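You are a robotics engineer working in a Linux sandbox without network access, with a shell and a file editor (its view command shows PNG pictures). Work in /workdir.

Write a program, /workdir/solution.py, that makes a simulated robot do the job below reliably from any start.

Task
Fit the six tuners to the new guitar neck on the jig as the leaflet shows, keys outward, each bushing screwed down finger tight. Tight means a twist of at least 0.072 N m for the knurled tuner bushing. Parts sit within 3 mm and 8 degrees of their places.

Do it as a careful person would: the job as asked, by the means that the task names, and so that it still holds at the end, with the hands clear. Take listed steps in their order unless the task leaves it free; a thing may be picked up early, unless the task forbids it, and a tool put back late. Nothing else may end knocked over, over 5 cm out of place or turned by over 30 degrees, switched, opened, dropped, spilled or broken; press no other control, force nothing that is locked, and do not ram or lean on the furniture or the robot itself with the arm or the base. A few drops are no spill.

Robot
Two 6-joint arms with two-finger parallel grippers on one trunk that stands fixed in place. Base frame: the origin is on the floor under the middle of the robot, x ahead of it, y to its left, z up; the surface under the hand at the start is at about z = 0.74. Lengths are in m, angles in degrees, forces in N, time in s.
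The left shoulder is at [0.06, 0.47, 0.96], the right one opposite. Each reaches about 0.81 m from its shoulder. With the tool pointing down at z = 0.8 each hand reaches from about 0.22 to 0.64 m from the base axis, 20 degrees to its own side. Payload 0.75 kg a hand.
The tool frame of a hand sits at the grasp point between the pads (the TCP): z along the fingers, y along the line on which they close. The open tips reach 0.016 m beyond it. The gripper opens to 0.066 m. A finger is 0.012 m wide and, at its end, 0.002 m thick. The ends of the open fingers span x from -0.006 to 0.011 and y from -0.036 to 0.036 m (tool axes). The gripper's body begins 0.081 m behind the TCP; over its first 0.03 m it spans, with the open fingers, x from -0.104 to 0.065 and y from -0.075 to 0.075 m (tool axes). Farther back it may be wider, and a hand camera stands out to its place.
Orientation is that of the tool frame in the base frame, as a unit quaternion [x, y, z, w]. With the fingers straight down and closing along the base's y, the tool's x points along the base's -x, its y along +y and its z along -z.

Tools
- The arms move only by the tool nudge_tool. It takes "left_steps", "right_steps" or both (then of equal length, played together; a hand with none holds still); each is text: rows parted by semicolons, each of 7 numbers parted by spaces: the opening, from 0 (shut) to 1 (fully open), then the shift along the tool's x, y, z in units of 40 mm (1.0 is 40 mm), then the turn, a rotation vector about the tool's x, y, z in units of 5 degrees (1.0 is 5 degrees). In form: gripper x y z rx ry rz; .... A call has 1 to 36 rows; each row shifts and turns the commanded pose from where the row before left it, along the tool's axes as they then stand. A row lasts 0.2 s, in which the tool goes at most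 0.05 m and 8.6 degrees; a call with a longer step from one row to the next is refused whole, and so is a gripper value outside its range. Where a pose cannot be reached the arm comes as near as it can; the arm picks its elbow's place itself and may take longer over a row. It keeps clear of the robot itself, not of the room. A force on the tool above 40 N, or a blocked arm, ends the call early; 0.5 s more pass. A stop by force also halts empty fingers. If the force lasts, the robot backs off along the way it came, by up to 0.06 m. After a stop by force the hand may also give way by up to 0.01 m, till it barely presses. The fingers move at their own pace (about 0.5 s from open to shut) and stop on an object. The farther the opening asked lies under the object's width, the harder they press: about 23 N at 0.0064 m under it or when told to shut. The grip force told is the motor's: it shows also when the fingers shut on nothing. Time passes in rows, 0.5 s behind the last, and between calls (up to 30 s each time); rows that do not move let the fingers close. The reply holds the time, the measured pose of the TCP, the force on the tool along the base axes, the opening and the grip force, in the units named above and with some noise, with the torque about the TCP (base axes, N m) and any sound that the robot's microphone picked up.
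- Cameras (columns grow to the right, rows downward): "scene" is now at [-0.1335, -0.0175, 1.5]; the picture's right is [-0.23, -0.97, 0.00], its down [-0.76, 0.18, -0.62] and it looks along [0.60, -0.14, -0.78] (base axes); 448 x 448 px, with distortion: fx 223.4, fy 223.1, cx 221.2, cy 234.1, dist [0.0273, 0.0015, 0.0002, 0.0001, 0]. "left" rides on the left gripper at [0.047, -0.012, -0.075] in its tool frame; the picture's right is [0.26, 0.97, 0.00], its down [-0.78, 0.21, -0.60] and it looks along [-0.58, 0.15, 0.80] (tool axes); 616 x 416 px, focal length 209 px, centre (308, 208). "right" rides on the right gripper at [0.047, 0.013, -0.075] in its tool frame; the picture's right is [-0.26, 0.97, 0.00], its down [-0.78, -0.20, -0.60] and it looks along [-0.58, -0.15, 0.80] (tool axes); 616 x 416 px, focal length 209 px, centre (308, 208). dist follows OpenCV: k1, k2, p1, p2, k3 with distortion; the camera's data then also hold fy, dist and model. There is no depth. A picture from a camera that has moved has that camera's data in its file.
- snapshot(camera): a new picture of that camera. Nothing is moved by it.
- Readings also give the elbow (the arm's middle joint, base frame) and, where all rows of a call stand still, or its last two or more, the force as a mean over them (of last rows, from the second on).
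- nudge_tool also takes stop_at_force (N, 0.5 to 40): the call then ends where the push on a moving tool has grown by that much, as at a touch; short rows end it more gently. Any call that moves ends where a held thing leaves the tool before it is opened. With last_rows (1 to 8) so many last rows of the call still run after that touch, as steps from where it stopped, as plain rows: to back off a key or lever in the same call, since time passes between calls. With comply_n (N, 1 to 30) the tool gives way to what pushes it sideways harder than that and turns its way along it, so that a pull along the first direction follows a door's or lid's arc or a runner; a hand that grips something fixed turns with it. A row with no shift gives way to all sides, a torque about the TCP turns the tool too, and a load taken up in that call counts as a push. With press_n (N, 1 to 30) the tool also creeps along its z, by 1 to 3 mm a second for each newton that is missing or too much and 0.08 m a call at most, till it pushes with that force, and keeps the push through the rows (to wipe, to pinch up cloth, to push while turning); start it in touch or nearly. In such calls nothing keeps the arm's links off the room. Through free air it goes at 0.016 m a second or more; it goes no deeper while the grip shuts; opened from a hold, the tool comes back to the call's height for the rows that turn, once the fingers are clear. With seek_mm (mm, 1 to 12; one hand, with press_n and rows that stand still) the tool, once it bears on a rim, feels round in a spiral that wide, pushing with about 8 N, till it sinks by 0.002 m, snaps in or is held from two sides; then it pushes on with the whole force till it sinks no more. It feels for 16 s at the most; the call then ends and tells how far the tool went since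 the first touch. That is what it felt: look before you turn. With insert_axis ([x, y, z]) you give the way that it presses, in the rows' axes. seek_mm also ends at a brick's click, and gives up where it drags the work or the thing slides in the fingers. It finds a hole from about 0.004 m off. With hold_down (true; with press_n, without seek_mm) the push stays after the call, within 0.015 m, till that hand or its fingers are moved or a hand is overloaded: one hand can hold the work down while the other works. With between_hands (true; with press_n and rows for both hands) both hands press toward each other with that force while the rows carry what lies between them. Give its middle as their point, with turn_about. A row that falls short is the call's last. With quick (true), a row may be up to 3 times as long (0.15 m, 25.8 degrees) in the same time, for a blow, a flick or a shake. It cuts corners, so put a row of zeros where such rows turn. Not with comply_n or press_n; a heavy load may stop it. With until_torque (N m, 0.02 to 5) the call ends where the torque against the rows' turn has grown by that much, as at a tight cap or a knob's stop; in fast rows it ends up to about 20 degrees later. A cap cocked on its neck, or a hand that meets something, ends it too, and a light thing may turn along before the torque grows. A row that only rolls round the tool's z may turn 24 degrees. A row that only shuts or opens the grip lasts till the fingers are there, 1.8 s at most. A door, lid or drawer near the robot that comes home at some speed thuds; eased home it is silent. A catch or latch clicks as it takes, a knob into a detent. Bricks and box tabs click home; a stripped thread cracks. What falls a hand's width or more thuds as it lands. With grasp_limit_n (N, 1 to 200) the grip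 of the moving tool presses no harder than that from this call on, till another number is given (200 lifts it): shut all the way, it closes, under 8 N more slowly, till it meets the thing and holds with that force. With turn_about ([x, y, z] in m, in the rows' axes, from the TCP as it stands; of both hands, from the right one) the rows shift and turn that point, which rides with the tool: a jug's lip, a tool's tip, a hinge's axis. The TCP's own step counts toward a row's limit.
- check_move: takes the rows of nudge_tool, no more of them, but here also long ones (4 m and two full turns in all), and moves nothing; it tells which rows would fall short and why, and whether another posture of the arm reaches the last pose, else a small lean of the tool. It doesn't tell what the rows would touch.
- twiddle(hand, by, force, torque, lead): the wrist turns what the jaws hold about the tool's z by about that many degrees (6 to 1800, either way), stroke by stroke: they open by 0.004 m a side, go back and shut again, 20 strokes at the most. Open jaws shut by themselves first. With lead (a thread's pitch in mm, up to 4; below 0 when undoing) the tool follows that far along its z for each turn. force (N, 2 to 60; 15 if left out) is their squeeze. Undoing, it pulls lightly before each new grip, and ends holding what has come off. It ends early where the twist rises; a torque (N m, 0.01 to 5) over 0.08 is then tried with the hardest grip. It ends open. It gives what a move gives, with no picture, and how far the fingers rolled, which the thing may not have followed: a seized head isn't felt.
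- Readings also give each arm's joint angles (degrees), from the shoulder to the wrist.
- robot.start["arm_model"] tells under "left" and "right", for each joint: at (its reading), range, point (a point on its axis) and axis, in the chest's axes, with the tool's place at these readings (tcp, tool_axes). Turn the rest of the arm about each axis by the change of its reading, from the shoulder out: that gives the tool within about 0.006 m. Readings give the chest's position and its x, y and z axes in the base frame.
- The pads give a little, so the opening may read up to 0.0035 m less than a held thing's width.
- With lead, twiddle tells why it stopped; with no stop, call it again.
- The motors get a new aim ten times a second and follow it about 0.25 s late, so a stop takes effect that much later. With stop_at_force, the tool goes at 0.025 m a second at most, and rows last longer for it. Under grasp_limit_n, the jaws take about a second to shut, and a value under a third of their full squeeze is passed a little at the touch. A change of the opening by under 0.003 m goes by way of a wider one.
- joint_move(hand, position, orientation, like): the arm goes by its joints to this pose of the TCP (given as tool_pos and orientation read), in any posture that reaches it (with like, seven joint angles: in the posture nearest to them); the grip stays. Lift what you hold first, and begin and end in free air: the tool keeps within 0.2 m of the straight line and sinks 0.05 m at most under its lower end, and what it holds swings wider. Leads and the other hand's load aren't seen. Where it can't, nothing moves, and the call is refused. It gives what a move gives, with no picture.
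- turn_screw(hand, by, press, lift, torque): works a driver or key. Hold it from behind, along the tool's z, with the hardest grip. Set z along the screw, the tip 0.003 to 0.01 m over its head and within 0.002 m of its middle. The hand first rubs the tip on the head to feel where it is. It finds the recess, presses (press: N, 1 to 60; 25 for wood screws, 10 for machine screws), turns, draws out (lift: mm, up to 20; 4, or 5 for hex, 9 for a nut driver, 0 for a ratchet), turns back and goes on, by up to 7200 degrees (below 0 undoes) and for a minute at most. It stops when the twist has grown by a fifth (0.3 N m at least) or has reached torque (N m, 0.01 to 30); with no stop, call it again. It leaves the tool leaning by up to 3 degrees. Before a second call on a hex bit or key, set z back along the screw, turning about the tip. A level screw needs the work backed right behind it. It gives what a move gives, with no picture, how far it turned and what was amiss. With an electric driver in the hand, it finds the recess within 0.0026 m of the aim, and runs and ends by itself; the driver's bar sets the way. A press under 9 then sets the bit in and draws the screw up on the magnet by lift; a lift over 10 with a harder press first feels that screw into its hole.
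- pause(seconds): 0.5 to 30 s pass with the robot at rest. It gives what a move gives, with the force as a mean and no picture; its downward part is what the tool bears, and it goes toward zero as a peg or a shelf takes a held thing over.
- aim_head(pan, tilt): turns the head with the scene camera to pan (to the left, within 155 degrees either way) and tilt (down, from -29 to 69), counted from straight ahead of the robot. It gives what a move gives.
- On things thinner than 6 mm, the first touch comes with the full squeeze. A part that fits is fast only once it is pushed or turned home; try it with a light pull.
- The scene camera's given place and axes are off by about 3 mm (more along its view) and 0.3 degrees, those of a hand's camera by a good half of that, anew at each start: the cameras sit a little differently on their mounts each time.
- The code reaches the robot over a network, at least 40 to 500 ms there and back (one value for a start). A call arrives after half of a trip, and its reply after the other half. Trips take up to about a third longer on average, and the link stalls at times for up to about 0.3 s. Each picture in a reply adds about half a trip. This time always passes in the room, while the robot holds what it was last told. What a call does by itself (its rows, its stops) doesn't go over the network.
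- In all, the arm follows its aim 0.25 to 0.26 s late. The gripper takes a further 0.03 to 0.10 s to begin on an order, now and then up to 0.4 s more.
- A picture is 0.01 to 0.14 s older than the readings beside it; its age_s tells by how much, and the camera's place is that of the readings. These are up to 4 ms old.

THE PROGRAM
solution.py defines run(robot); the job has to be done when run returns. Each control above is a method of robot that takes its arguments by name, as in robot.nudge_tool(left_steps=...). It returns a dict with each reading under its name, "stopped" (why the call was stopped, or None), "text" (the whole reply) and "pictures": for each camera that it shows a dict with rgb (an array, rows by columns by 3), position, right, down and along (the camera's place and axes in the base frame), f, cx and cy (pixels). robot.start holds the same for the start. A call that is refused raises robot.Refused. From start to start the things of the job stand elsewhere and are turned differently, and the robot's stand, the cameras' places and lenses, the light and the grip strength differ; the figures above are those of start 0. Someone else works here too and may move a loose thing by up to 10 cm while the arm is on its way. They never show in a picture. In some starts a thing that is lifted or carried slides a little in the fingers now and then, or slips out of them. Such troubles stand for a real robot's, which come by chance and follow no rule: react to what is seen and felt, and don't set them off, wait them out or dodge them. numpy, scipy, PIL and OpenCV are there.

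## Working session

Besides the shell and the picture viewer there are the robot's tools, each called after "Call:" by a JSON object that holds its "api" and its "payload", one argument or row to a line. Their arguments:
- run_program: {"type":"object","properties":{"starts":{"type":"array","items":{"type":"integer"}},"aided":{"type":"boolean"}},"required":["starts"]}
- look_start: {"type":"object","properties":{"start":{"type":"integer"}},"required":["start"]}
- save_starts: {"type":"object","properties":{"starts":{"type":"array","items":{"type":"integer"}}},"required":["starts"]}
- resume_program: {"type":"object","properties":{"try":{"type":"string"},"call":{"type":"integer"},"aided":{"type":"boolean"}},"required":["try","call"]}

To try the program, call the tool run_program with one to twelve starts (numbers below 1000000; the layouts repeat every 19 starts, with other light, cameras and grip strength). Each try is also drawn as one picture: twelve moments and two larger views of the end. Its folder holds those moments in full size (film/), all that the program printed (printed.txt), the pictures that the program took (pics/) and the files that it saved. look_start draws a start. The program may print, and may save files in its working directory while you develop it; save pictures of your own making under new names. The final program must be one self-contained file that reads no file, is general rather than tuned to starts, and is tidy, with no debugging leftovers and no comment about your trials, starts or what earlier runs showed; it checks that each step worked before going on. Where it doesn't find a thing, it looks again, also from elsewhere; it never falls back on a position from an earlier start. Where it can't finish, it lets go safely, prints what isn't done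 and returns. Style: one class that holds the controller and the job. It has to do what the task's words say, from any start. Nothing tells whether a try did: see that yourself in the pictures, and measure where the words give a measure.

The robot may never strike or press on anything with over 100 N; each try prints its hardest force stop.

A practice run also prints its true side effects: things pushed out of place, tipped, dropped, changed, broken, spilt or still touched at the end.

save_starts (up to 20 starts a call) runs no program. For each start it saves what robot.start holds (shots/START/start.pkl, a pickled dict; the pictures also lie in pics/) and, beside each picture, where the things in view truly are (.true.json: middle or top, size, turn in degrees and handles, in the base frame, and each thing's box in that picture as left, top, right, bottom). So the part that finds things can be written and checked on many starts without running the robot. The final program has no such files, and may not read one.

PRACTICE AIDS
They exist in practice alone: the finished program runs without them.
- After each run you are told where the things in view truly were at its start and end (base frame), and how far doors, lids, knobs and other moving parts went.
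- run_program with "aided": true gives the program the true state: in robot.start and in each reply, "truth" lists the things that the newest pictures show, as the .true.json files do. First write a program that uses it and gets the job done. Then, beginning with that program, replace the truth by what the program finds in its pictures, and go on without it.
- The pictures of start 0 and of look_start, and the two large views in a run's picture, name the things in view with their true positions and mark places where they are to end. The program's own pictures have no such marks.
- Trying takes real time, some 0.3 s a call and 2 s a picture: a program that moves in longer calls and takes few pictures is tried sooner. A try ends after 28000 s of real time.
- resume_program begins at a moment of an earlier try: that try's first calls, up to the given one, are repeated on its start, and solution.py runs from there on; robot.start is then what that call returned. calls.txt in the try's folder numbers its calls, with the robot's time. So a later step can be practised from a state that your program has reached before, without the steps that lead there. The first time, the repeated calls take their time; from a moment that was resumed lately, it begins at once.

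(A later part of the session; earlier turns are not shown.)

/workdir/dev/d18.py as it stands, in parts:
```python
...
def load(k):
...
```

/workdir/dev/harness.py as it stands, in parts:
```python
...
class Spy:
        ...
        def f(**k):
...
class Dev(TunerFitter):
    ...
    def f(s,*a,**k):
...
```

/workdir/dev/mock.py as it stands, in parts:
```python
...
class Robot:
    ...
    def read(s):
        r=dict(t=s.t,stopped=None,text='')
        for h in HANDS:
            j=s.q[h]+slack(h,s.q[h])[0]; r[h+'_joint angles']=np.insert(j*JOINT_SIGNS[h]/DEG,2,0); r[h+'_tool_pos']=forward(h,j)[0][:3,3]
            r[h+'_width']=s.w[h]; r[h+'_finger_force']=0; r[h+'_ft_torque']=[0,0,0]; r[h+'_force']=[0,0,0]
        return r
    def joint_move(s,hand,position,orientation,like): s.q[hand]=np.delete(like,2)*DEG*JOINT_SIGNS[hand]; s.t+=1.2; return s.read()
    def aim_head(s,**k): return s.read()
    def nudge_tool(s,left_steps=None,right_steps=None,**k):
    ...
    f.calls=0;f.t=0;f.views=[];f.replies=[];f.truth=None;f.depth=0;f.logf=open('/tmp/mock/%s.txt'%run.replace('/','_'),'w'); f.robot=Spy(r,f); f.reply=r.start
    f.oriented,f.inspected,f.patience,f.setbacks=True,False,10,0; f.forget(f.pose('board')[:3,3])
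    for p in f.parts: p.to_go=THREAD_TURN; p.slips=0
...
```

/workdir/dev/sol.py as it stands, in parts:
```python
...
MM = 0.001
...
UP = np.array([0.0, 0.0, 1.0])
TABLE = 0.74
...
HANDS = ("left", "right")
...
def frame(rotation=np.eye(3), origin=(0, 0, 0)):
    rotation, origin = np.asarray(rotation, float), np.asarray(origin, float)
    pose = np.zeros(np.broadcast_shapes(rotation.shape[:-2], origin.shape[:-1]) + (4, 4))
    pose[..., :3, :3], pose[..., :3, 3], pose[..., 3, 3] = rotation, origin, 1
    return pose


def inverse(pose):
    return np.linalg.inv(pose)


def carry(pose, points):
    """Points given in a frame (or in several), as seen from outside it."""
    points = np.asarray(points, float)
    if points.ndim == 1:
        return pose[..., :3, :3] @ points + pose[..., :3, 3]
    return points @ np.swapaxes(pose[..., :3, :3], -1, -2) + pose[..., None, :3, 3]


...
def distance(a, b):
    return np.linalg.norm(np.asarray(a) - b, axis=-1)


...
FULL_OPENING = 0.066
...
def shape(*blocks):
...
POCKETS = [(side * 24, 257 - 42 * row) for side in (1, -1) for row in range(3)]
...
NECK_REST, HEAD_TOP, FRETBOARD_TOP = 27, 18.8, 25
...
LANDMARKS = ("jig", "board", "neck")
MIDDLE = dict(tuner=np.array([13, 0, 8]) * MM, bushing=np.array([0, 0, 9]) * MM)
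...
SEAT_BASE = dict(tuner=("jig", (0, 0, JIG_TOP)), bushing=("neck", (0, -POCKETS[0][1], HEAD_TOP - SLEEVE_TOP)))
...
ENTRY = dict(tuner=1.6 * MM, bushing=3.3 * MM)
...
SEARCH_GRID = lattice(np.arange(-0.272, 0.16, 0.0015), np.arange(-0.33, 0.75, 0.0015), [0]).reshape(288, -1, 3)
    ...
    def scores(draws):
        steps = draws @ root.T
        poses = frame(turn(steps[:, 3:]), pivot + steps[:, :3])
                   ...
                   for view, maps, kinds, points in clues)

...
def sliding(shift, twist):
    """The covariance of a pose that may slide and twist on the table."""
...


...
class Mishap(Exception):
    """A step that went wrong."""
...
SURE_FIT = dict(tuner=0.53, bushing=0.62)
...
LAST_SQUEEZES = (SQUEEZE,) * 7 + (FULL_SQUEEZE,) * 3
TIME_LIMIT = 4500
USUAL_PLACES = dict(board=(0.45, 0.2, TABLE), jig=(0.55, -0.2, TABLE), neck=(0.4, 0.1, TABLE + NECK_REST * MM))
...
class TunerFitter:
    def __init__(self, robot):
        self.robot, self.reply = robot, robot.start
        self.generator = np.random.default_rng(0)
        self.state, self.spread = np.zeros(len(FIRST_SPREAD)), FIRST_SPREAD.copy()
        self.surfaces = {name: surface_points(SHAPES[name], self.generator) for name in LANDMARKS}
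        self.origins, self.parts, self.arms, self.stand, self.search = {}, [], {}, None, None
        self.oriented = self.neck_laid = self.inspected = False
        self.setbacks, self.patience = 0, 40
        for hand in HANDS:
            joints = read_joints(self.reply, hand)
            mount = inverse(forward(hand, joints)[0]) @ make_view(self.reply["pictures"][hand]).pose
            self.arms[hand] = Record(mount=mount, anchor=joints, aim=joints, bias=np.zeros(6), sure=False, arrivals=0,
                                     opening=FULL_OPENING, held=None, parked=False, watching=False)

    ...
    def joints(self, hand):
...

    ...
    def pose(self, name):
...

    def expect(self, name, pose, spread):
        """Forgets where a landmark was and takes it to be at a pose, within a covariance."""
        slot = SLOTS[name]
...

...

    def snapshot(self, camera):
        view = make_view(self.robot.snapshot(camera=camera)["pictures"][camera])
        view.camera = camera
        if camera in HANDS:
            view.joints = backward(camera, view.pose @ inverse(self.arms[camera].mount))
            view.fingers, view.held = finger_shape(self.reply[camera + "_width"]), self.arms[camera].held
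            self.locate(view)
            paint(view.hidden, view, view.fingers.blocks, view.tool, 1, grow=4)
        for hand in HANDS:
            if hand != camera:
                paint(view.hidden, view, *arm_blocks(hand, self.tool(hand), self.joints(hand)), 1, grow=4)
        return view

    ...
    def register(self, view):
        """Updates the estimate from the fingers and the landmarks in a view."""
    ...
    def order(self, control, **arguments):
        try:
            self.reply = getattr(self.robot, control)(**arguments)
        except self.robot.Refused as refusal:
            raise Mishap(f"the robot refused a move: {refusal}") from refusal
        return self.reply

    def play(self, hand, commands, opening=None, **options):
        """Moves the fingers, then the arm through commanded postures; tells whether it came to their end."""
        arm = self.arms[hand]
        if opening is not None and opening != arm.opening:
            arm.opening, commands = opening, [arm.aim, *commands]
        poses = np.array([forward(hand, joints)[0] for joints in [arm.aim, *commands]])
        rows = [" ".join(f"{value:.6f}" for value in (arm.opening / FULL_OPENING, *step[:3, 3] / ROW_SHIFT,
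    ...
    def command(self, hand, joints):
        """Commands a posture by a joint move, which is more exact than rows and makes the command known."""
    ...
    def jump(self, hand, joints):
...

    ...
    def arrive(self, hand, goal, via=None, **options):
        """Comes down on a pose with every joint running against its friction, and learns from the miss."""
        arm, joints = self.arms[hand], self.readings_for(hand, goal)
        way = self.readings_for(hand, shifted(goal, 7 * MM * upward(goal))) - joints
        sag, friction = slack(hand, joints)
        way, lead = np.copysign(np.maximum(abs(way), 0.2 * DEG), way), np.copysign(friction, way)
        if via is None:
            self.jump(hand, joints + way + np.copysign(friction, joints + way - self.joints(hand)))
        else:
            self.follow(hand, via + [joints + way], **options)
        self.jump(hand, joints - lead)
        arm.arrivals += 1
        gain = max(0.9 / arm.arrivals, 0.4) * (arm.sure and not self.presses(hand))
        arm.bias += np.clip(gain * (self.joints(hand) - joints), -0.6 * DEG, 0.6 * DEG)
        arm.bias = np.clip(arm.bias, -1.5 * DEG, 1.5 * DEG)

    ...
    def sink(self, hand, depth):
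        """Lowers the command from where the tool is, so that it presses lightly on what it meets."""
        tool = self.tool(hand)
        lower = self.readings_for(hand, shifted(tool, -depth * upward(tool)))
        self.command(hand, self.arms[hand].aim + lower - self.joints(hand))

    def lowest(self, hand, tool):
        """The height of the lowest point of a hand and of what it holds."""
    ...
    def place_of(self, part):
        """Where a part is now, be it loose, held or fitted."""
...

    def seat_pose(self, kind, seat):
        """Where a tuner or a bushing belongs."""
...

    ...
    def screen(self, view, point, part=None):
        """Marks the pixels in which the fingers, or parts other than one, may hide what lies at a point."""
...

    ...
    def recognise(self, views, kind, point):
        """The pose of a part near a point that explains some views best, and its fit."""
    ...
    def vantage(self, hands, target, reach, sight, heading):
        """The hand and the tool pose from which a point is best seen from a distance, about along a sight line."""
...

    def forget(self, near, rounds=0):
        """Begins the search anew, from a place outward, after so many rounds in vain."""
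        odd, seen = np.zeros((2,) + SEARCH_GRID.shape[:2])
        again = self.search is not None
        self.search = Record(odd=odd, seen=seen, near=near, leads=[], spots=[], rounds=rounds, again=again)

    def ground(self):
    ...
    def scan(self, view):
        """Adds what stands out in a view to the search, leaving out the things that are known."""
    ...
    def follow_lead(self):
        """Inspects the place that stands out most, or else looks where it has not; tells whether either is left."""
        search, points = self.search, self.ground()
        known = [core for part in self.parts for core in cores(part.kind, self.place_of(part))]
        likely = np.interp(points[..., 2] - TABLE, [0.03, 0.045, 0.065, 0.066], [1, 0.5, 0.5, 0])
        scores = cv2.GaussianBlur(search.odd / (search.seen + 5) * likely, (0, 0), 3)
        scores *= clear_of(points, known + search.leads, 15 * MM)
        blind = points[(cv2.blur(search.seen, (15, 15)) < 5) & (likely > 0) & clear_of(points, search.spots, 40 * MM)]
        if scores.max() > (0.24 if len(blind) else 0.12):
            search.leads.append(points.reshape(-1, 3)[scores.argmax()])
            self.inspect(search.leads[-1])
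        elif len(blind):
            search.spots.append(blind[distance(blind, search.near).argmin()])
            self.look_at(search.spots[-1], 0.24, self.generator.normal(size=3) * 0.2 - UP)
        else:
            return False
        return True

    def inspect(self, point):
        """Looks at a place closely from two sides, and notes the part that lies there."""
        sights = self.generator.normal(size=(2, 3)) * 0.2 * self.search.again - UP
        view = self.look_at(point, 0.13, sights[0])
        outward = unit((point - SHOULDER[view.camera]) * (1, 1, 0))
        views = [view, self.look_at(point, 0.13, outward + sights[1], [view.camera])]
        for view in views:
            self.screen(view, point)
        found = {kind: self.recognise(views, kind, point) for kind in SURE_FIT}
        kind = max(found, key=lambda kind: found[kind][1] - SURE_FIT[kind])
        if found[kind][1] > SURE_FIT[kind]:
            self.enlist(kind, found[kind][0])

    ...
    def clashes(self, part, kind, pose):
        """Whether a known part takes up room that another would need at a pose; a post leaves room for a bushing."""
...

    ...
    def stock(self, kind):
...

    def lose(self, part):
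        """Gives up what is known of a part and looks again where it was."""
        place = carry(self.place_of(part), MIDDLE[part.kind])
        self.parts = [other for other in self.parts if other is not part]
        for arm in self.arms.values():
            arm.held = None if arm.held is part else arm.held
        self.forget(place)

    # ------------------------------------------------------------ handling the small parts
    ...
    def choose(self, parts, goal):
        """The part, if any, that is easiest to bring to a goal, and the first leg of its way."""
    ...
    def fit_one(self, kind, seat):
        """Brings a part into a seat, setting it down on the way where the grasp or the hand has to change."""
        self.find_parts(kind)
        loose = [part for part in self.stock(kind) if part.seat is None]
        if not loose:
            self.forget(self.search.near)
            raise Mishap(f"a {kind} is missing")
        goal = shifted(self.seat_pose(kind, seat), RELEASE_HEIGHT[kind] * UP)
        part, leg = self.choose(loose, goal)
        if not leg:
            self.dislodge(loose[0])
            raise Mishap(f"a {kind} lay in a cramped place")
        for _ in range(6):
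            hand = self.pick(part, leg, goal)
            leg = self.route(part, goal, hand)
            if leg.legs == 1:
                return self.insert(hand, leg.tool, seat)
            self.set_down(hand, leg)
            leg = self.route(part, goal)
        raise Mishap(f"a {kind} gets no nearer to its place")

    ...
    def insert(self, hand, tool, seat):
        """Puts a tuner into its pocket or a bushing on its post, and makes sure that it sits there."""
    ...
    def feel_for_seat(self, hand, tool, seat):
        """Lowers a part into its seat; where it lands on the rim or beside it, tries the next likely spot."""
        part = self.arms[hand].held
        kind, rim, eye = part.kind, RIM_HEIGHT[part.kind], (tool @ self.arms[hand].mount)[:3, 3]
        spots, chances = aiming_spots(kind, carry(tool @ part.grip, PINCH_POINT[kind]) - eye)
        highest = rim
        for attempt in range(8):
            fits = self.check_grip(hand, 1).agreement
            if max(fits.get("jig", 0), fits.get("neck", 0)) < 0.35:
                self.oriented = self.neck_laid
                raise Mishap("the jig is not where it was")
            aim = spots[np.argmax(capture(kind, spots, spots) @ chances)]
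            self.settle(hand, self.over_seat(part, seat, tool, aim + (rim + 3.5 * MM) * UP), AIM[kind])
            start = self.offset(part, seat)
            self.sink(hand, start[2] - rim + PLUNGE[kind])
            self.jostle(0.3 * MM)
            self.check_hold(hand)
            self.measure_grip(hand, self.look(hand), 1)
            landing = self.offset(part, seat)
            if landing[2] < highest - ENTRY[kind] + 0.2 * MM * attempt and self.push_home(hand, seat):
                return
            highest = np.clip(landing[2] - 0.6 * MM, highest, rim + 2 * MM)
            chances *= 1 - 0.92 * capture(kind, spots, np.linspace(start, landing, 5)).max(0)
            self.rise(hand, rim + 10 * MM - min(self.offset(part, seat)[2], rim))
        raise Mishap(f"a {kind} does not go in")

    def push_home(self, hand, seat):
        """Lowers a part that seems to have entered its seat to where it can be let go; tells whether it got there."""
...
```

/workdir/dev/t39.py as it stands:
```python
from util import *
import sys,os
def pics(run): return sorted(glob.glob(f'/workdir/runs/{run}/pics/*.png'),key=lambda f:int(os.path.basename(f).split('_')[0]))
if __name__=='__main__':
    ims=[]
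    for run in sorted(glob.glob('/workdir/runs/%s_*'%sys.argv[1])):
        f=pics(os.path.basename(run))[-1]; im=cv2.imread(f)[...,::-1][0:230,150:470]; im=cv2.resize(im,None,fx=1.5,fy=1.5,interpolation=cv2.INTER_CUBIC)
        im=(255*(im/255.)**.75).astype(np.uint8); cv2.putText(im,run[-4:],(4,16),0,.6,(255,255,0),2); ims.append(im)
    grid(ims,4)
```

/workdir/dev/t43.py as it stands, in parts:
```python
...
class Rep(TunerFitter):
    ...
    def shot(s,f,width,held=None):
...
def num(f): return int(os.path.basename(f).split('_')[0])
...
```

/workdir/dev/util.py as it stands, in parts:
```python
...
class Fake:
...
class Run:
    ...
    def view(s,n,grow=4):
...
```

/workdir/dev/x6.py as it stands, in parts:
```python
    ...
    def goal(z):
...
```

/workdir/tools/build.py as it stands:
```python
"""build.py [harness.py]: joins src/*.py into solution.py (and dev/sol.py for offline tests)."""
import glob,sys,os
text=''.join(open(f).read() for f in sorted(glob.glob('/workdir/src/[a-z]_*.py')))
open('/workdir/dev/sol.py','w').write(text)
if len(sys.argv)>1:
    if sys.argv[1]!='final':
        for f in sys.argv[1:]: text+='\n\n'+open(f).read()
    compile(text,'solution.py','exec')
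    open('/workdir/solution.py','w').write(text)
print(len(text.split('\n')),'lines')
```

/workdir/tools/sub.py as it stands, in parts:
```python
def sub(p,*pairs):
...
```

```bash
cd /workdir; python - <<'EOF'
import sys; sys.path.insert(0,'/workdir/tools')
from sub import sub
sub('e_move.py',
('''            raise Mishap(f"the robot refused a move: {refusal}") from refusal
        return self.reply
''','''            raise Mishap(f"the robot refused a move: {refusal}") from refusal
        self.still = control == "pause"
        return self.reply

    def steady(self):
        """Lets the soft arms come to rest, as they may still be moving when the reply to a move arrives."""
        if not self.still:
            self.order("pause", seconds=0.5)
'''),
('''        self.jump(hand, joints - lead)
        arm.arrivals += 1
''','''        self.jump(hand, joints - lead)
        if via is None:
            self.steady()
        arm.arrivals += 1
'''),
('''        self.command(hand, self.arms[hand].aim + lower - self.joints(hand))
''','''        self.command(hand, self.arms[hand].aim + lower - self.joints(hand))
        self.steady()
'''))
sub('d_sense.py',
('self.oriented = self.neck_laid = self.inspected = False','self.oriented = self.neck_laid = self.inspected = self.still = False'),
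('TIME_LIMIT = 4500','TIME_LIMIT = 5000'),
('''    def snapshot(self, camera):
''','''    def snapshot(self, camera):
        self.steady()
'''))
sub('h_job.py',
('''        """Inspects the place that stands out most, or else looks where it has not; tells whether either is left."""
''','''        """Inspects where a part was lost, then what stands out, or looks where it has not; tells if any is left."""
'''),
('''        if scores.max() > (0.24 if len(blind) else 0.12):
''','''        if search.again and not search.leads:
            scores.flat[distance(points[..., :2], search.near[:2]).argmin()] = np.inf
        if scores.max() > (0.24 if len(blind) else 0.12):
'''),
('''        part, leg = self.choose(loose, goal)
''','''        loose = [part for part in loose if distance(part.pose[:3, 3], goal[:3, 3]) < IN_THE_WAY] or loose
        part, leg = self.choose(loose, goal)
'''),
('''            if landing[2] < highest - ENTRY[kind] + 0.2 * MM * attempt and self.push_home(hand, seat):
                return
''','''            sunk = landing[2] < highest - ENTRY[kind] + 0.2 * MM * attempt
            if sunk and np.hypot(*landing[:2]) < BESIDE and self.push_home(hand, seat):
                return
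'''))
EOF
grep -n "^AIM = " src/*.py; sed -i 's/^\(AIM = dict.*\)$/\1\nBESIDE, IN_THE_WAY = 6 * MM, 30 * MM/' src/b_shapes.py; grep -n "BESIDE" src/*.py
sed -i 's/^    def aim_head(s,\*\*k): return s.read()/&\n    def pause(s,seconds): s.t+=seconds+.3; return s.read()/; s/f.oriented,f.inspected,f.patience,f.setbacks=True,False,10,0;/f.still=False; &/' dev/mock.py
python tools/build.py; python tools/lint.py dev/sol.py; cd dev; python mock.py 019_start38; sed -n '/    def clear_spots/,/^    def [a-z_]*(/p' sol.py; sed -n '/    def vantage/,/^    def [a-z_]*(/p' sol.py; grep -n "^SEARCH_GRID" sol.py
```

```text
src/b_shapes.py:285:AIM = dict(tuner=0.4 * MM, bushing=0.6 * MM)
src/b_shapes.py:286:BESIDE, IN_THE_WAY = 6 * MM, 30 * MM
src/h_job.py:305:            if sunk and np.hypot(*landing[:2]) < BESIDE and self.push_home(hand, seat):
2342 lines
unused globals ['grasp_set', 'gripper_shape', 'run']
unknown attrs set() unused {'__init__', 'work'}
long lines 0
Done: the six tuners are fitted and their bushings are tight.
019_start38 sim 1683 cpu 21 calls 872
    def clear_spots(self, kind, terrain):
        """Level places with room for a part: some in reach of both arms, and some in easy reach of each."""
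        uneven = cv2.morphologyEx(terrain, cv2.MORPH_GRADIENT, np.ones((3, 3))) > 0.5 * MM
        spots = carry(self.pose("jig"), lattice(np.arange(-0.23, 0.1, 0.01), np.arange(0.05, 0.7, 0.01), [0]))
        spots[:, 2] = terrain[cells(spots)]
        room = cv2.distanceTransform(np.uint8(~uneven), cv2.DIST_L2, 5)[cells(spots)] * MM
        fit = (room > STOP_ROOM[kind]) & (spots[:, 2] < TABLE + (JIG_TOP + 1) * MM)
        spots, cramp = spots[fit], 3 * np.maximum(STOP_ROOM[kind] + 20 * MM - room[fit], 0)
        reaches, chosen = np.array([distance(spots[:, :2], SHOULDER[hand][:2]) for hand in HANDS]), []
        for scores, count in ((reaches.max(0), 4), (abs(reaches[0] - 0.43), 2), (abs(reaches[1] - 0.43), 1)):
            apart = (spot for spot in spots[np.argsort(scores + cramp)] if clear_of(spot, chosen, 0.045))
            for spot in islice(apart, count):
                chosen.append(spot)
        return chosen

    def stops(self, part, terrain):
    def vantage(self, hands, target, reach, sight, heading):
        """The hand and the tool pose from which a point is best seen from a distance, about along a sight line."""
        headings, leans, farther = lattice(FULL_CIRCLE - np.pi, np.arange(-30, 61, 10) * DEG, (1, 1.2, 1.45, 1.8)).T
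        terrain, choices = np.maximum(self.terrain(), TABLE + 50 * MM), []
        for hand in hands:
            mount = self.arms[hand].mount
            spots = carry(mount, reach * farther[:, None] * unit(np.array([0, -0.55, 1])))
            tools = frame(leaning(headings, leans), target) @ frame(origin=-spots)
            lines = unit(target - carry(tools, mount[:3, 3]))
            costs = self.strain(hand, tools) + self.arms[hand].parked
            costs += 8 * (1 - lines @ unit(sight)) + 3 * (farther - 1)
            if heading is not None:
                costs += 2 * (1 - np.cos(headings - heading))
            best = np.argsort(costs)[:400]
            costs = costs[best] + self.tightness(hand, shifted(tools[best], -10 * MM * UP), FULL_OPENING, terrain)
            choices.append((costs.min(), hand, tools[best[costs.argmin()]]))
        return cheapest(choices, "a place is out of sight")

    def look_at(self, target, reach, sight=-UP, hands=HANDS, heading=None):
575:SEARCH_GRID = lattice(np.arange(-0.272, 0.16, 0.0015), np.arange(-0.33, 0.75, 0.0015), [0]).reshape(288, -1, 3)
```

```bash
cd /workdir/dev; cat > t50.py <<'EOF'
from t43 import *
st=pickle.load(open('/workdir/shots/1023/start.pkl','rb')); f=Rep(Fake(st)); P={num(p):p for p in pics('028_start1023')}
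f.state,f.spread,f.origins,f.arms=pickle.load(open('/tmp/st.pkl','rb')); f.neck_laid=True; f.stand=frame(origin=(.45,.3,TABLE+NECK_REST*MM))
f.parts=[Record(kind='tuner',seat=k,pose=None) for k in range(6)]+[Record(kind='bushing',seat=0,pose=None)]
V={}
for n in (600,603,605): V[n]=v=f.shot(P[n],FULL_OPENING); f.register(v)
def test(views,kind,seat,tag):
    point=carry(f.seat_pose(kind,seat),MIDDLE[kind])
    for v in views: f.screen(v,point)
    out=[]
    for k in SURE_FIT:
        pose,fit=f.recognise(views,k,point); out.append('%s %.2f %s%s'%(k,fit,((pose[:3,3]-point)/MM).round(),' !!!' if fit>SURE_FIT[k] and not any(f.clashes(p,k,pose) for p in f.parts) else ''))
    print(tag,kind,seat,out,flush=True)
for seat in range(2,6): test([V[603],V[605]],'bushing',seat,'1023')
for run in sorted(glob.glob('/workdir/runs/025_*'))[::2]:
    R=Run(os.path.basename(run))
    for kind in ('tuner','bushing'):
        ok=[]
        for n,d in R.views.items():
            if d['camera'] not in HANDS or d.get('held') or 'marks' not in d or d['width']<.06 or len(d['marks'])<3: continue
            laid=distance(d['marks']['neck'][:2,3],carry(d['marks']['jig'],[0,POCKETS[0][1]*MM,0])[:2])
            if (kind=='bushing' and laid>.004) or (kind=='tuner' and laid<.1): continue
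            if sum(k==kind and s is not None for k,p,s in d['parts'])>3: continue
            lm,o=SEAT_BASE[kind]; point=carry(d['marks'][lm],np.add(o,(*POCKETS[4],8))*MM); loc=carry(inverse(d['pose']),point)
            if .07<loc[2] and np.linalg.norm(loc)<.2 and abs(loc[0]/loc[2])<1 and -.85<loc[1]/loc[2]<0: ok.append(n)
        if len(ok)<2: continue
        views=[R.view(n) for n in (ok[0],ok[-1])]; v=views[1]; lm=SEAT_BASE[kind][0]
        views[0].pose=v.marks[lm]@inverse(views[0].marks[lm])@views[0].pose
        for name in LANDMARKS: f.expect(name,v.marks[name],sliding(1,1))
        f.parts=[Record(kind=k,pose=p,seat=s) for k,p,s in v.parts]
        for seat in (4,5): test(views,kind,seat,run[-8:]+str((ok[0],ok[-1])))
EOF
time timeout 240 python t50.py
```

```text
1023 bushing 2 ['tuner 0.33 [10. 29. 14.]', 'bushing 0.29 [-6.  2.  6.]']
1023 bushing 3 ['tuner 0.27 [  2. -20.  26.]', 'bushing 0.38 [-4.  2.  2.]']
1023 bushing 4 ['tuner 0.26 [-3. 10. 13.]', 'bushing 0.29 [ 3. -6. 15.]']
1023 bushing 5 ['tuner 0.33 [ 12. -30.  28.]', 'bushing 0.33 [-1.  7.  7.]']
start100(3, 63) tuner 4 ['tuner 0.42 [ 4. 19. 27.]', 'bushing 0.48 [ 6. -2.  2.]']
start100(3, 63) tuner 5 ['tuner 0.37 [10. 37. -6.]', 'bushing 0.52 [-3. 20. -9.]']
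start100(87, 137) bushing 4 ['tuner 0.41 [-22.  -8.  31.]', 'bushing 0.49 [-1. -7. 11.]']
start100(87, 137) bushing 5 ['tuner 0.40 [-3. 13.  2.]', 'bushing 0.46 [ 20. -21.  12.]']
start104(12, 56) tuner 4 ['tuner 0.33 [-15.  26.   2.]', 'bushing 0.52 [ -6. -15.   7.]']
start104(12, 56) tuner 5 ['tuner 0.15 [16. 31.  0.]', 'bushing 0.44 [-10.  32. -10.]']
start104(88, 90) bushing 4 ['tuner 0.41 [-13.  20.  40.]', 'bushing 0.44 [ -2. -24.  15.]']
start104(88, 90) bushing 5 ['tuner 0.55 [ 15. -39.  -0.] !!!', 'bushing 0.41 [-1.  8.  6.]']
start106(3, 54) tuner 4 ['tuner 0.32 [ 39. -10.   2.]', 'bushing 0.34 [1. 4. 0.]']
start106(3, 54) tuner 5 ['tuner 0.36 [42. -7. 28.]', 'bushing 0.32 [ 4. 38.  7.]']
start106(77, 116) bushing 4 ['tuner 0.30 [ -8. -26.  33.]', 'bushing 0.31 [6. 7. 9.]']
start106(77, 116) bushing 5 ['tuner 0.38 [-10.  26.  34.]', 'bushing 0.35 [-3. -7. 18.]']
start110(3, 57) tuner 4 ['tuner 0.43 [ 6. 23. 21.]', 'bushing 0.43 [0. 6. 3.]']
start110(3, 57) tuner 5 ['tuner 0.41 [10. 36. -4.]', 'bushing 0.44 [ 9. -8. -5.]']
start110(89, 93) bushing 4 ['tuner 0.55 [-16.  36.   8.] !!!', 'bushing 0.50 [ -0. -19.   9.]']
start110(89, 93) bushing 5 ['tuner 0.54 [-16.  44.   5.] !!!', 'bushing 0.69 [ 10. -25.  -2.] !!!']
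start113(3, 54) tuner 4 ['tuner 0.58 [ -8. -27.  30.] !!!', 'bushing 0.45 [ 5. 20. 11.]']
start113(3, 54) tuner 5 ['tuner 0.53 [ -5. -11.  13.] !!!', 'bushing 0.26 [ 4. -6. -7.]']
start113(81, 96) bushing 4 ['tuner 0.32 [-11.   0.   7.]', 'bushing 0.31 [-1.  5.  5.]']
start113(81, 96) bushing 5 ['tuner 0.51 [-14. -25.  12.]', 'bushing 0.37 [-1.  3.  7.]']
_start97(3, 65) tuner 4 ['tuner 0.34 [-16. -15.   4.]', 'bushing 0.48 [ 6. -2.  5.]']
_start97(3, 65) tuner 5 ['tuner 0.51 [ 2. 29. 31.]', 'bushing 0.39 [5. 0. 3.]']
_start97(87, 134) bushing 4 ['tuner 0.35 [-7. 17. 17.]', 'bushing 0.34 [-6. -9. 15.]']
_start97(87, 134) bushing 5 ['tuner 0.39 [-24.  -2.  33.]', 'bushing 0.42 [-13.  -1.   6.]']
real	0m24.014s
user	0m43.780s
sys	0m0.527s
```

```bash
cd /workdir; python - <<'EOF'
import sys; sys.path.insert(0,'/workdir/tools')
from sub import sub
sub('h_job.py',
('''        """Inspects where a part was lost, then what stands out, or looks where it has not; tells if any is left."""
''','''        """Inspects where a part fell or what stands out most, or looks where it has not; tells if any is left."""
'''),
('if search.again and not search.leads:','if search.fallen and not search.leads:'),
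('''    def forget(self, near, rounds=0):
        """Begins the search anew, from a place outward, after so many rounds in vain."""
        odd, seen = np.zeros((2,) + SEARCH_GRID.shape[:2])
        again = self.search is not None
        self.search = Record(odd=odd, seen=seen, near=near, leads=[], spots=[], rounds=rounds, again=again)
''','''    def forget(self, near, rounds=0, fallen=False):
        """Begins the search anew, from a place outward, after so many rounds in vain."""
        odd, seen = np.zeros((2,) + SEARCH_GRID.shape[:2])
        self.search = Record(odd=odd, seen=seen, near=near, leads=[], spots=[], rounds=rounds, fallen=fallen,
                             again=self.search is not None)
'''),
('''        """Looks at a place closely from two sides, and notes the part that lies there."""
''','''        """Looks at a place closely from two sides, and notes the missing part that lies there."""
'''),
('''        if found[kind][1] > SURE_FIT[kind]:
''','''        if found[kind][1] > SURE_FIT[kind] and len(self.stock(kind)) < len(POCKETS):
'''),
('''        place = carry(self.place_of(part), MIDDLE[part.kind])
        self.parts = [other for other in self.parts if other is not part]
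        for arm in self.arms.values():
            arm.held = None if arm.held is part else arm.held
        self.forget(place)
''','''        fallen = part.seat is not None or any(arm.held is part for arm in self.arms.values())
        self.forget(carry(self.place_of(part), MIDDLE[part.kind]), fallen=fallen)
        self.parts = [other for other in self.parts if other is not part]
        for arm in self.arms.values():
            arm.held = None if arm.held is part else arm.held
'''))
EOF
python tools/build.py; python tools/lint.py dev/sol.py; cd dev; cat > t51.py <<'EOF'
from t43 import *
st=pickle.load(open('/workdir/shots/1023/start.pkl','rb')); f=Rep(Fake(st)); P={num(p):p for p in pics('028_start1023')}
f.state,f.spread,f.origins,f.arms=pickle.load(open('/tmp/st.pkl','rb')); f.neck_laid=True; f.stand=frame(origin=(.45,.3,TABLE+NECK_REST*MM))
f.parts=[Record(kind='tuner',seat=k,pose=None) for k in range(6)]+[Record(kind='bushing',seat=k,pose=None) for k in (0,1)]
f.forget(np.zeros(3)); f.register(f.shot(P[600],FULL_OPENING)); seq=iter((603,605))
def look_at(target,reach,sight=-UP,hands=HANDS,heading=None):
    print('look_at',target,f.vantage(hands,target,reach,sight,heading)[0]); v=f.shot(P[next(seq)],FULL_OPENING); f.register(v); f.scan(v); return v
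f.look_at=look_at
f.lose(f.parts[-1]); print(len(f.parts),f.follow_lead(),len(f.parts),f.parts[-1].pose[:3,3],f.parts[-1].seat)
EOF
python t51.py & python mock.py 019_start38; wait; cd ..; python tools/build.py final; diff solution.py cache/final_028.py; python -c "import ast;ast.parse(open('solution.py').read())"
```

```text
2342 lines
unused globals ['grasp_set', 'gripper_shape', 'run']
unknown attrs set() unused {'__init__', 'work'}
long lines 0
look_at [ 0.613 -0.011  0.795] right
look_at [ 0.613 -0.011  0.795] right
7 True 8 [ 0.618 -0.002  0.787] None
Done: the six tuners are fitted and their bushings are tight.
019_start38 sim 1683 cpu 20 calls 872
2342 lines
572d571
< BESIDE, IN_THE_WAY = 6 * MM, 30 * MM
996c995
< TIME_LIMIT = 5000
---
> TIME_LIMIT = 4500
1015c1014
<         self.oriented = self.neck_laid = self.inspected = self.still = False
---
>         self.oriented = self.neck_laid = self.inspected = False
1079d1077
<         self.steady()
1260d1257
<         self.still = control == "pause"
1263,1267d1259
<     def steady(self):
<         """Lets the soft arms come to rest, as they may still be moving when the reply to a move arrives."""
<         if not self.still:
<             self.order("pause", seconds=0.5)
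< 
1347,1348d1338
<         if via is None:
<             self.steady()
1371d1360
<         self.steady()
1738c1727
<     def forget(self, near, rounds=0, fallen=False):
---
>     def forget(self, near, rounds=0):
1741,1742c1730,1731
<         self.search = Record(odd=odd, seen=seen, near=near, leads=[], spots=[], rounds=rounds, fallen=fallen,
<                              again=self.search is not None)
---
>         again = self.search is not None
>         self.search = Record(odd=odd, seen=seen, near=near, leads=[], spots=[], rounds=rounds, again=again)
1763c1752
<         """Inspects where a part fell or what stands out most, or looks where it has not; tells if any is left."""
---
>         """Inspects the place that stands out most, or else looks where it has not; tells whether either is left."""
1770,1771d1758
<         if search.fallen and not search.leads:
<             scores.flat[distance(points[..., :2], search.near[:2]).argmin()] = np.inf
1783c1770
<         """Looks at a place closely from two sides, and notes the missing part that lies there."""
---
>         """Looks at a place closely from two sides, and notes the part that lies there."""
1792c1779
<         if found[kind][1] > SURE_FIT[kind] and len(self.stock(kind)) < len(POCKETS):
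---
>         if found[kind][1] > SURE_FIT[kind]:
1831,1832c1818
<         fallen = part.seat is not None or any(arm.held is part for arm in self.arms.values())
<         self.forget(carry(self.place_of(part), MIDDLE[part.kind]), fallen=fallen)
---
>         place = carry(self.place_of(part), MIDDLE[part.kind])
1835a1822
>         self.forget(place)
1966d1952
<         loose = [part for part in loose if distance(part.pose[:3, 3], goal[:3, 3]) < IN_THE_WAY] or loose
2019,2020c2005
<             sunk = landing[2] < highest - ENTRY[kind] + 0.2 * MM * attempt
<             if sunk and np.hypot(*landing[:2]) < BESIDE and self.push_home(hand, seat):
---
>             if landing[2] < highest - ENTRY[kind] + 0.2 * MM * attempt and self.push_home(hand, seat):
```

```bash
cd /workdir; python - <<'EOF'
import sys; sys.path.insert(0,'/workdir/tools')
from sub import sub
sub('h_job.py',
('''        """Looks at a place closely from two sides, and notes the missing part that lies there."""
''','''        """Looks at a place closely from two sides, and notes the part that lies there if such a one is sought."""
'''),
('''        if found[kind][1] > SURE_FIT[kind] and len(self.stock(kind)) < len(POCKETS):
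''','''        sought = not self.search.again or len(self.stock(kind)) < len(POCKETS)
        if sought and found[kind][1] > SURE_FIT[kind]:
'''))
EOF
python tools/build.py; python tools/lint.py dev/sol.py; cd dev; python t51.py; cd ..; python tools/build.py final; cp solution.py cache/final_029.py; cp -r src cache/src_029; cmp solution.py dev/sol.py; df -h /workdir | tail -1
```

```text
2343 lines
unused globals ['grasp_set', 'gripper_shape', 'run']
unknown attrs set() unused {'work', '__init__'}
long lines 0
look_at [ 0.613 -0.011  0.795] right
look_at [ 0.613 -0.011  0.795] right
7 True 8 [ 0.618 -0.002  0.787] None
2343 lines
/dev/vda        252G  4.2G   77G   6% /
```

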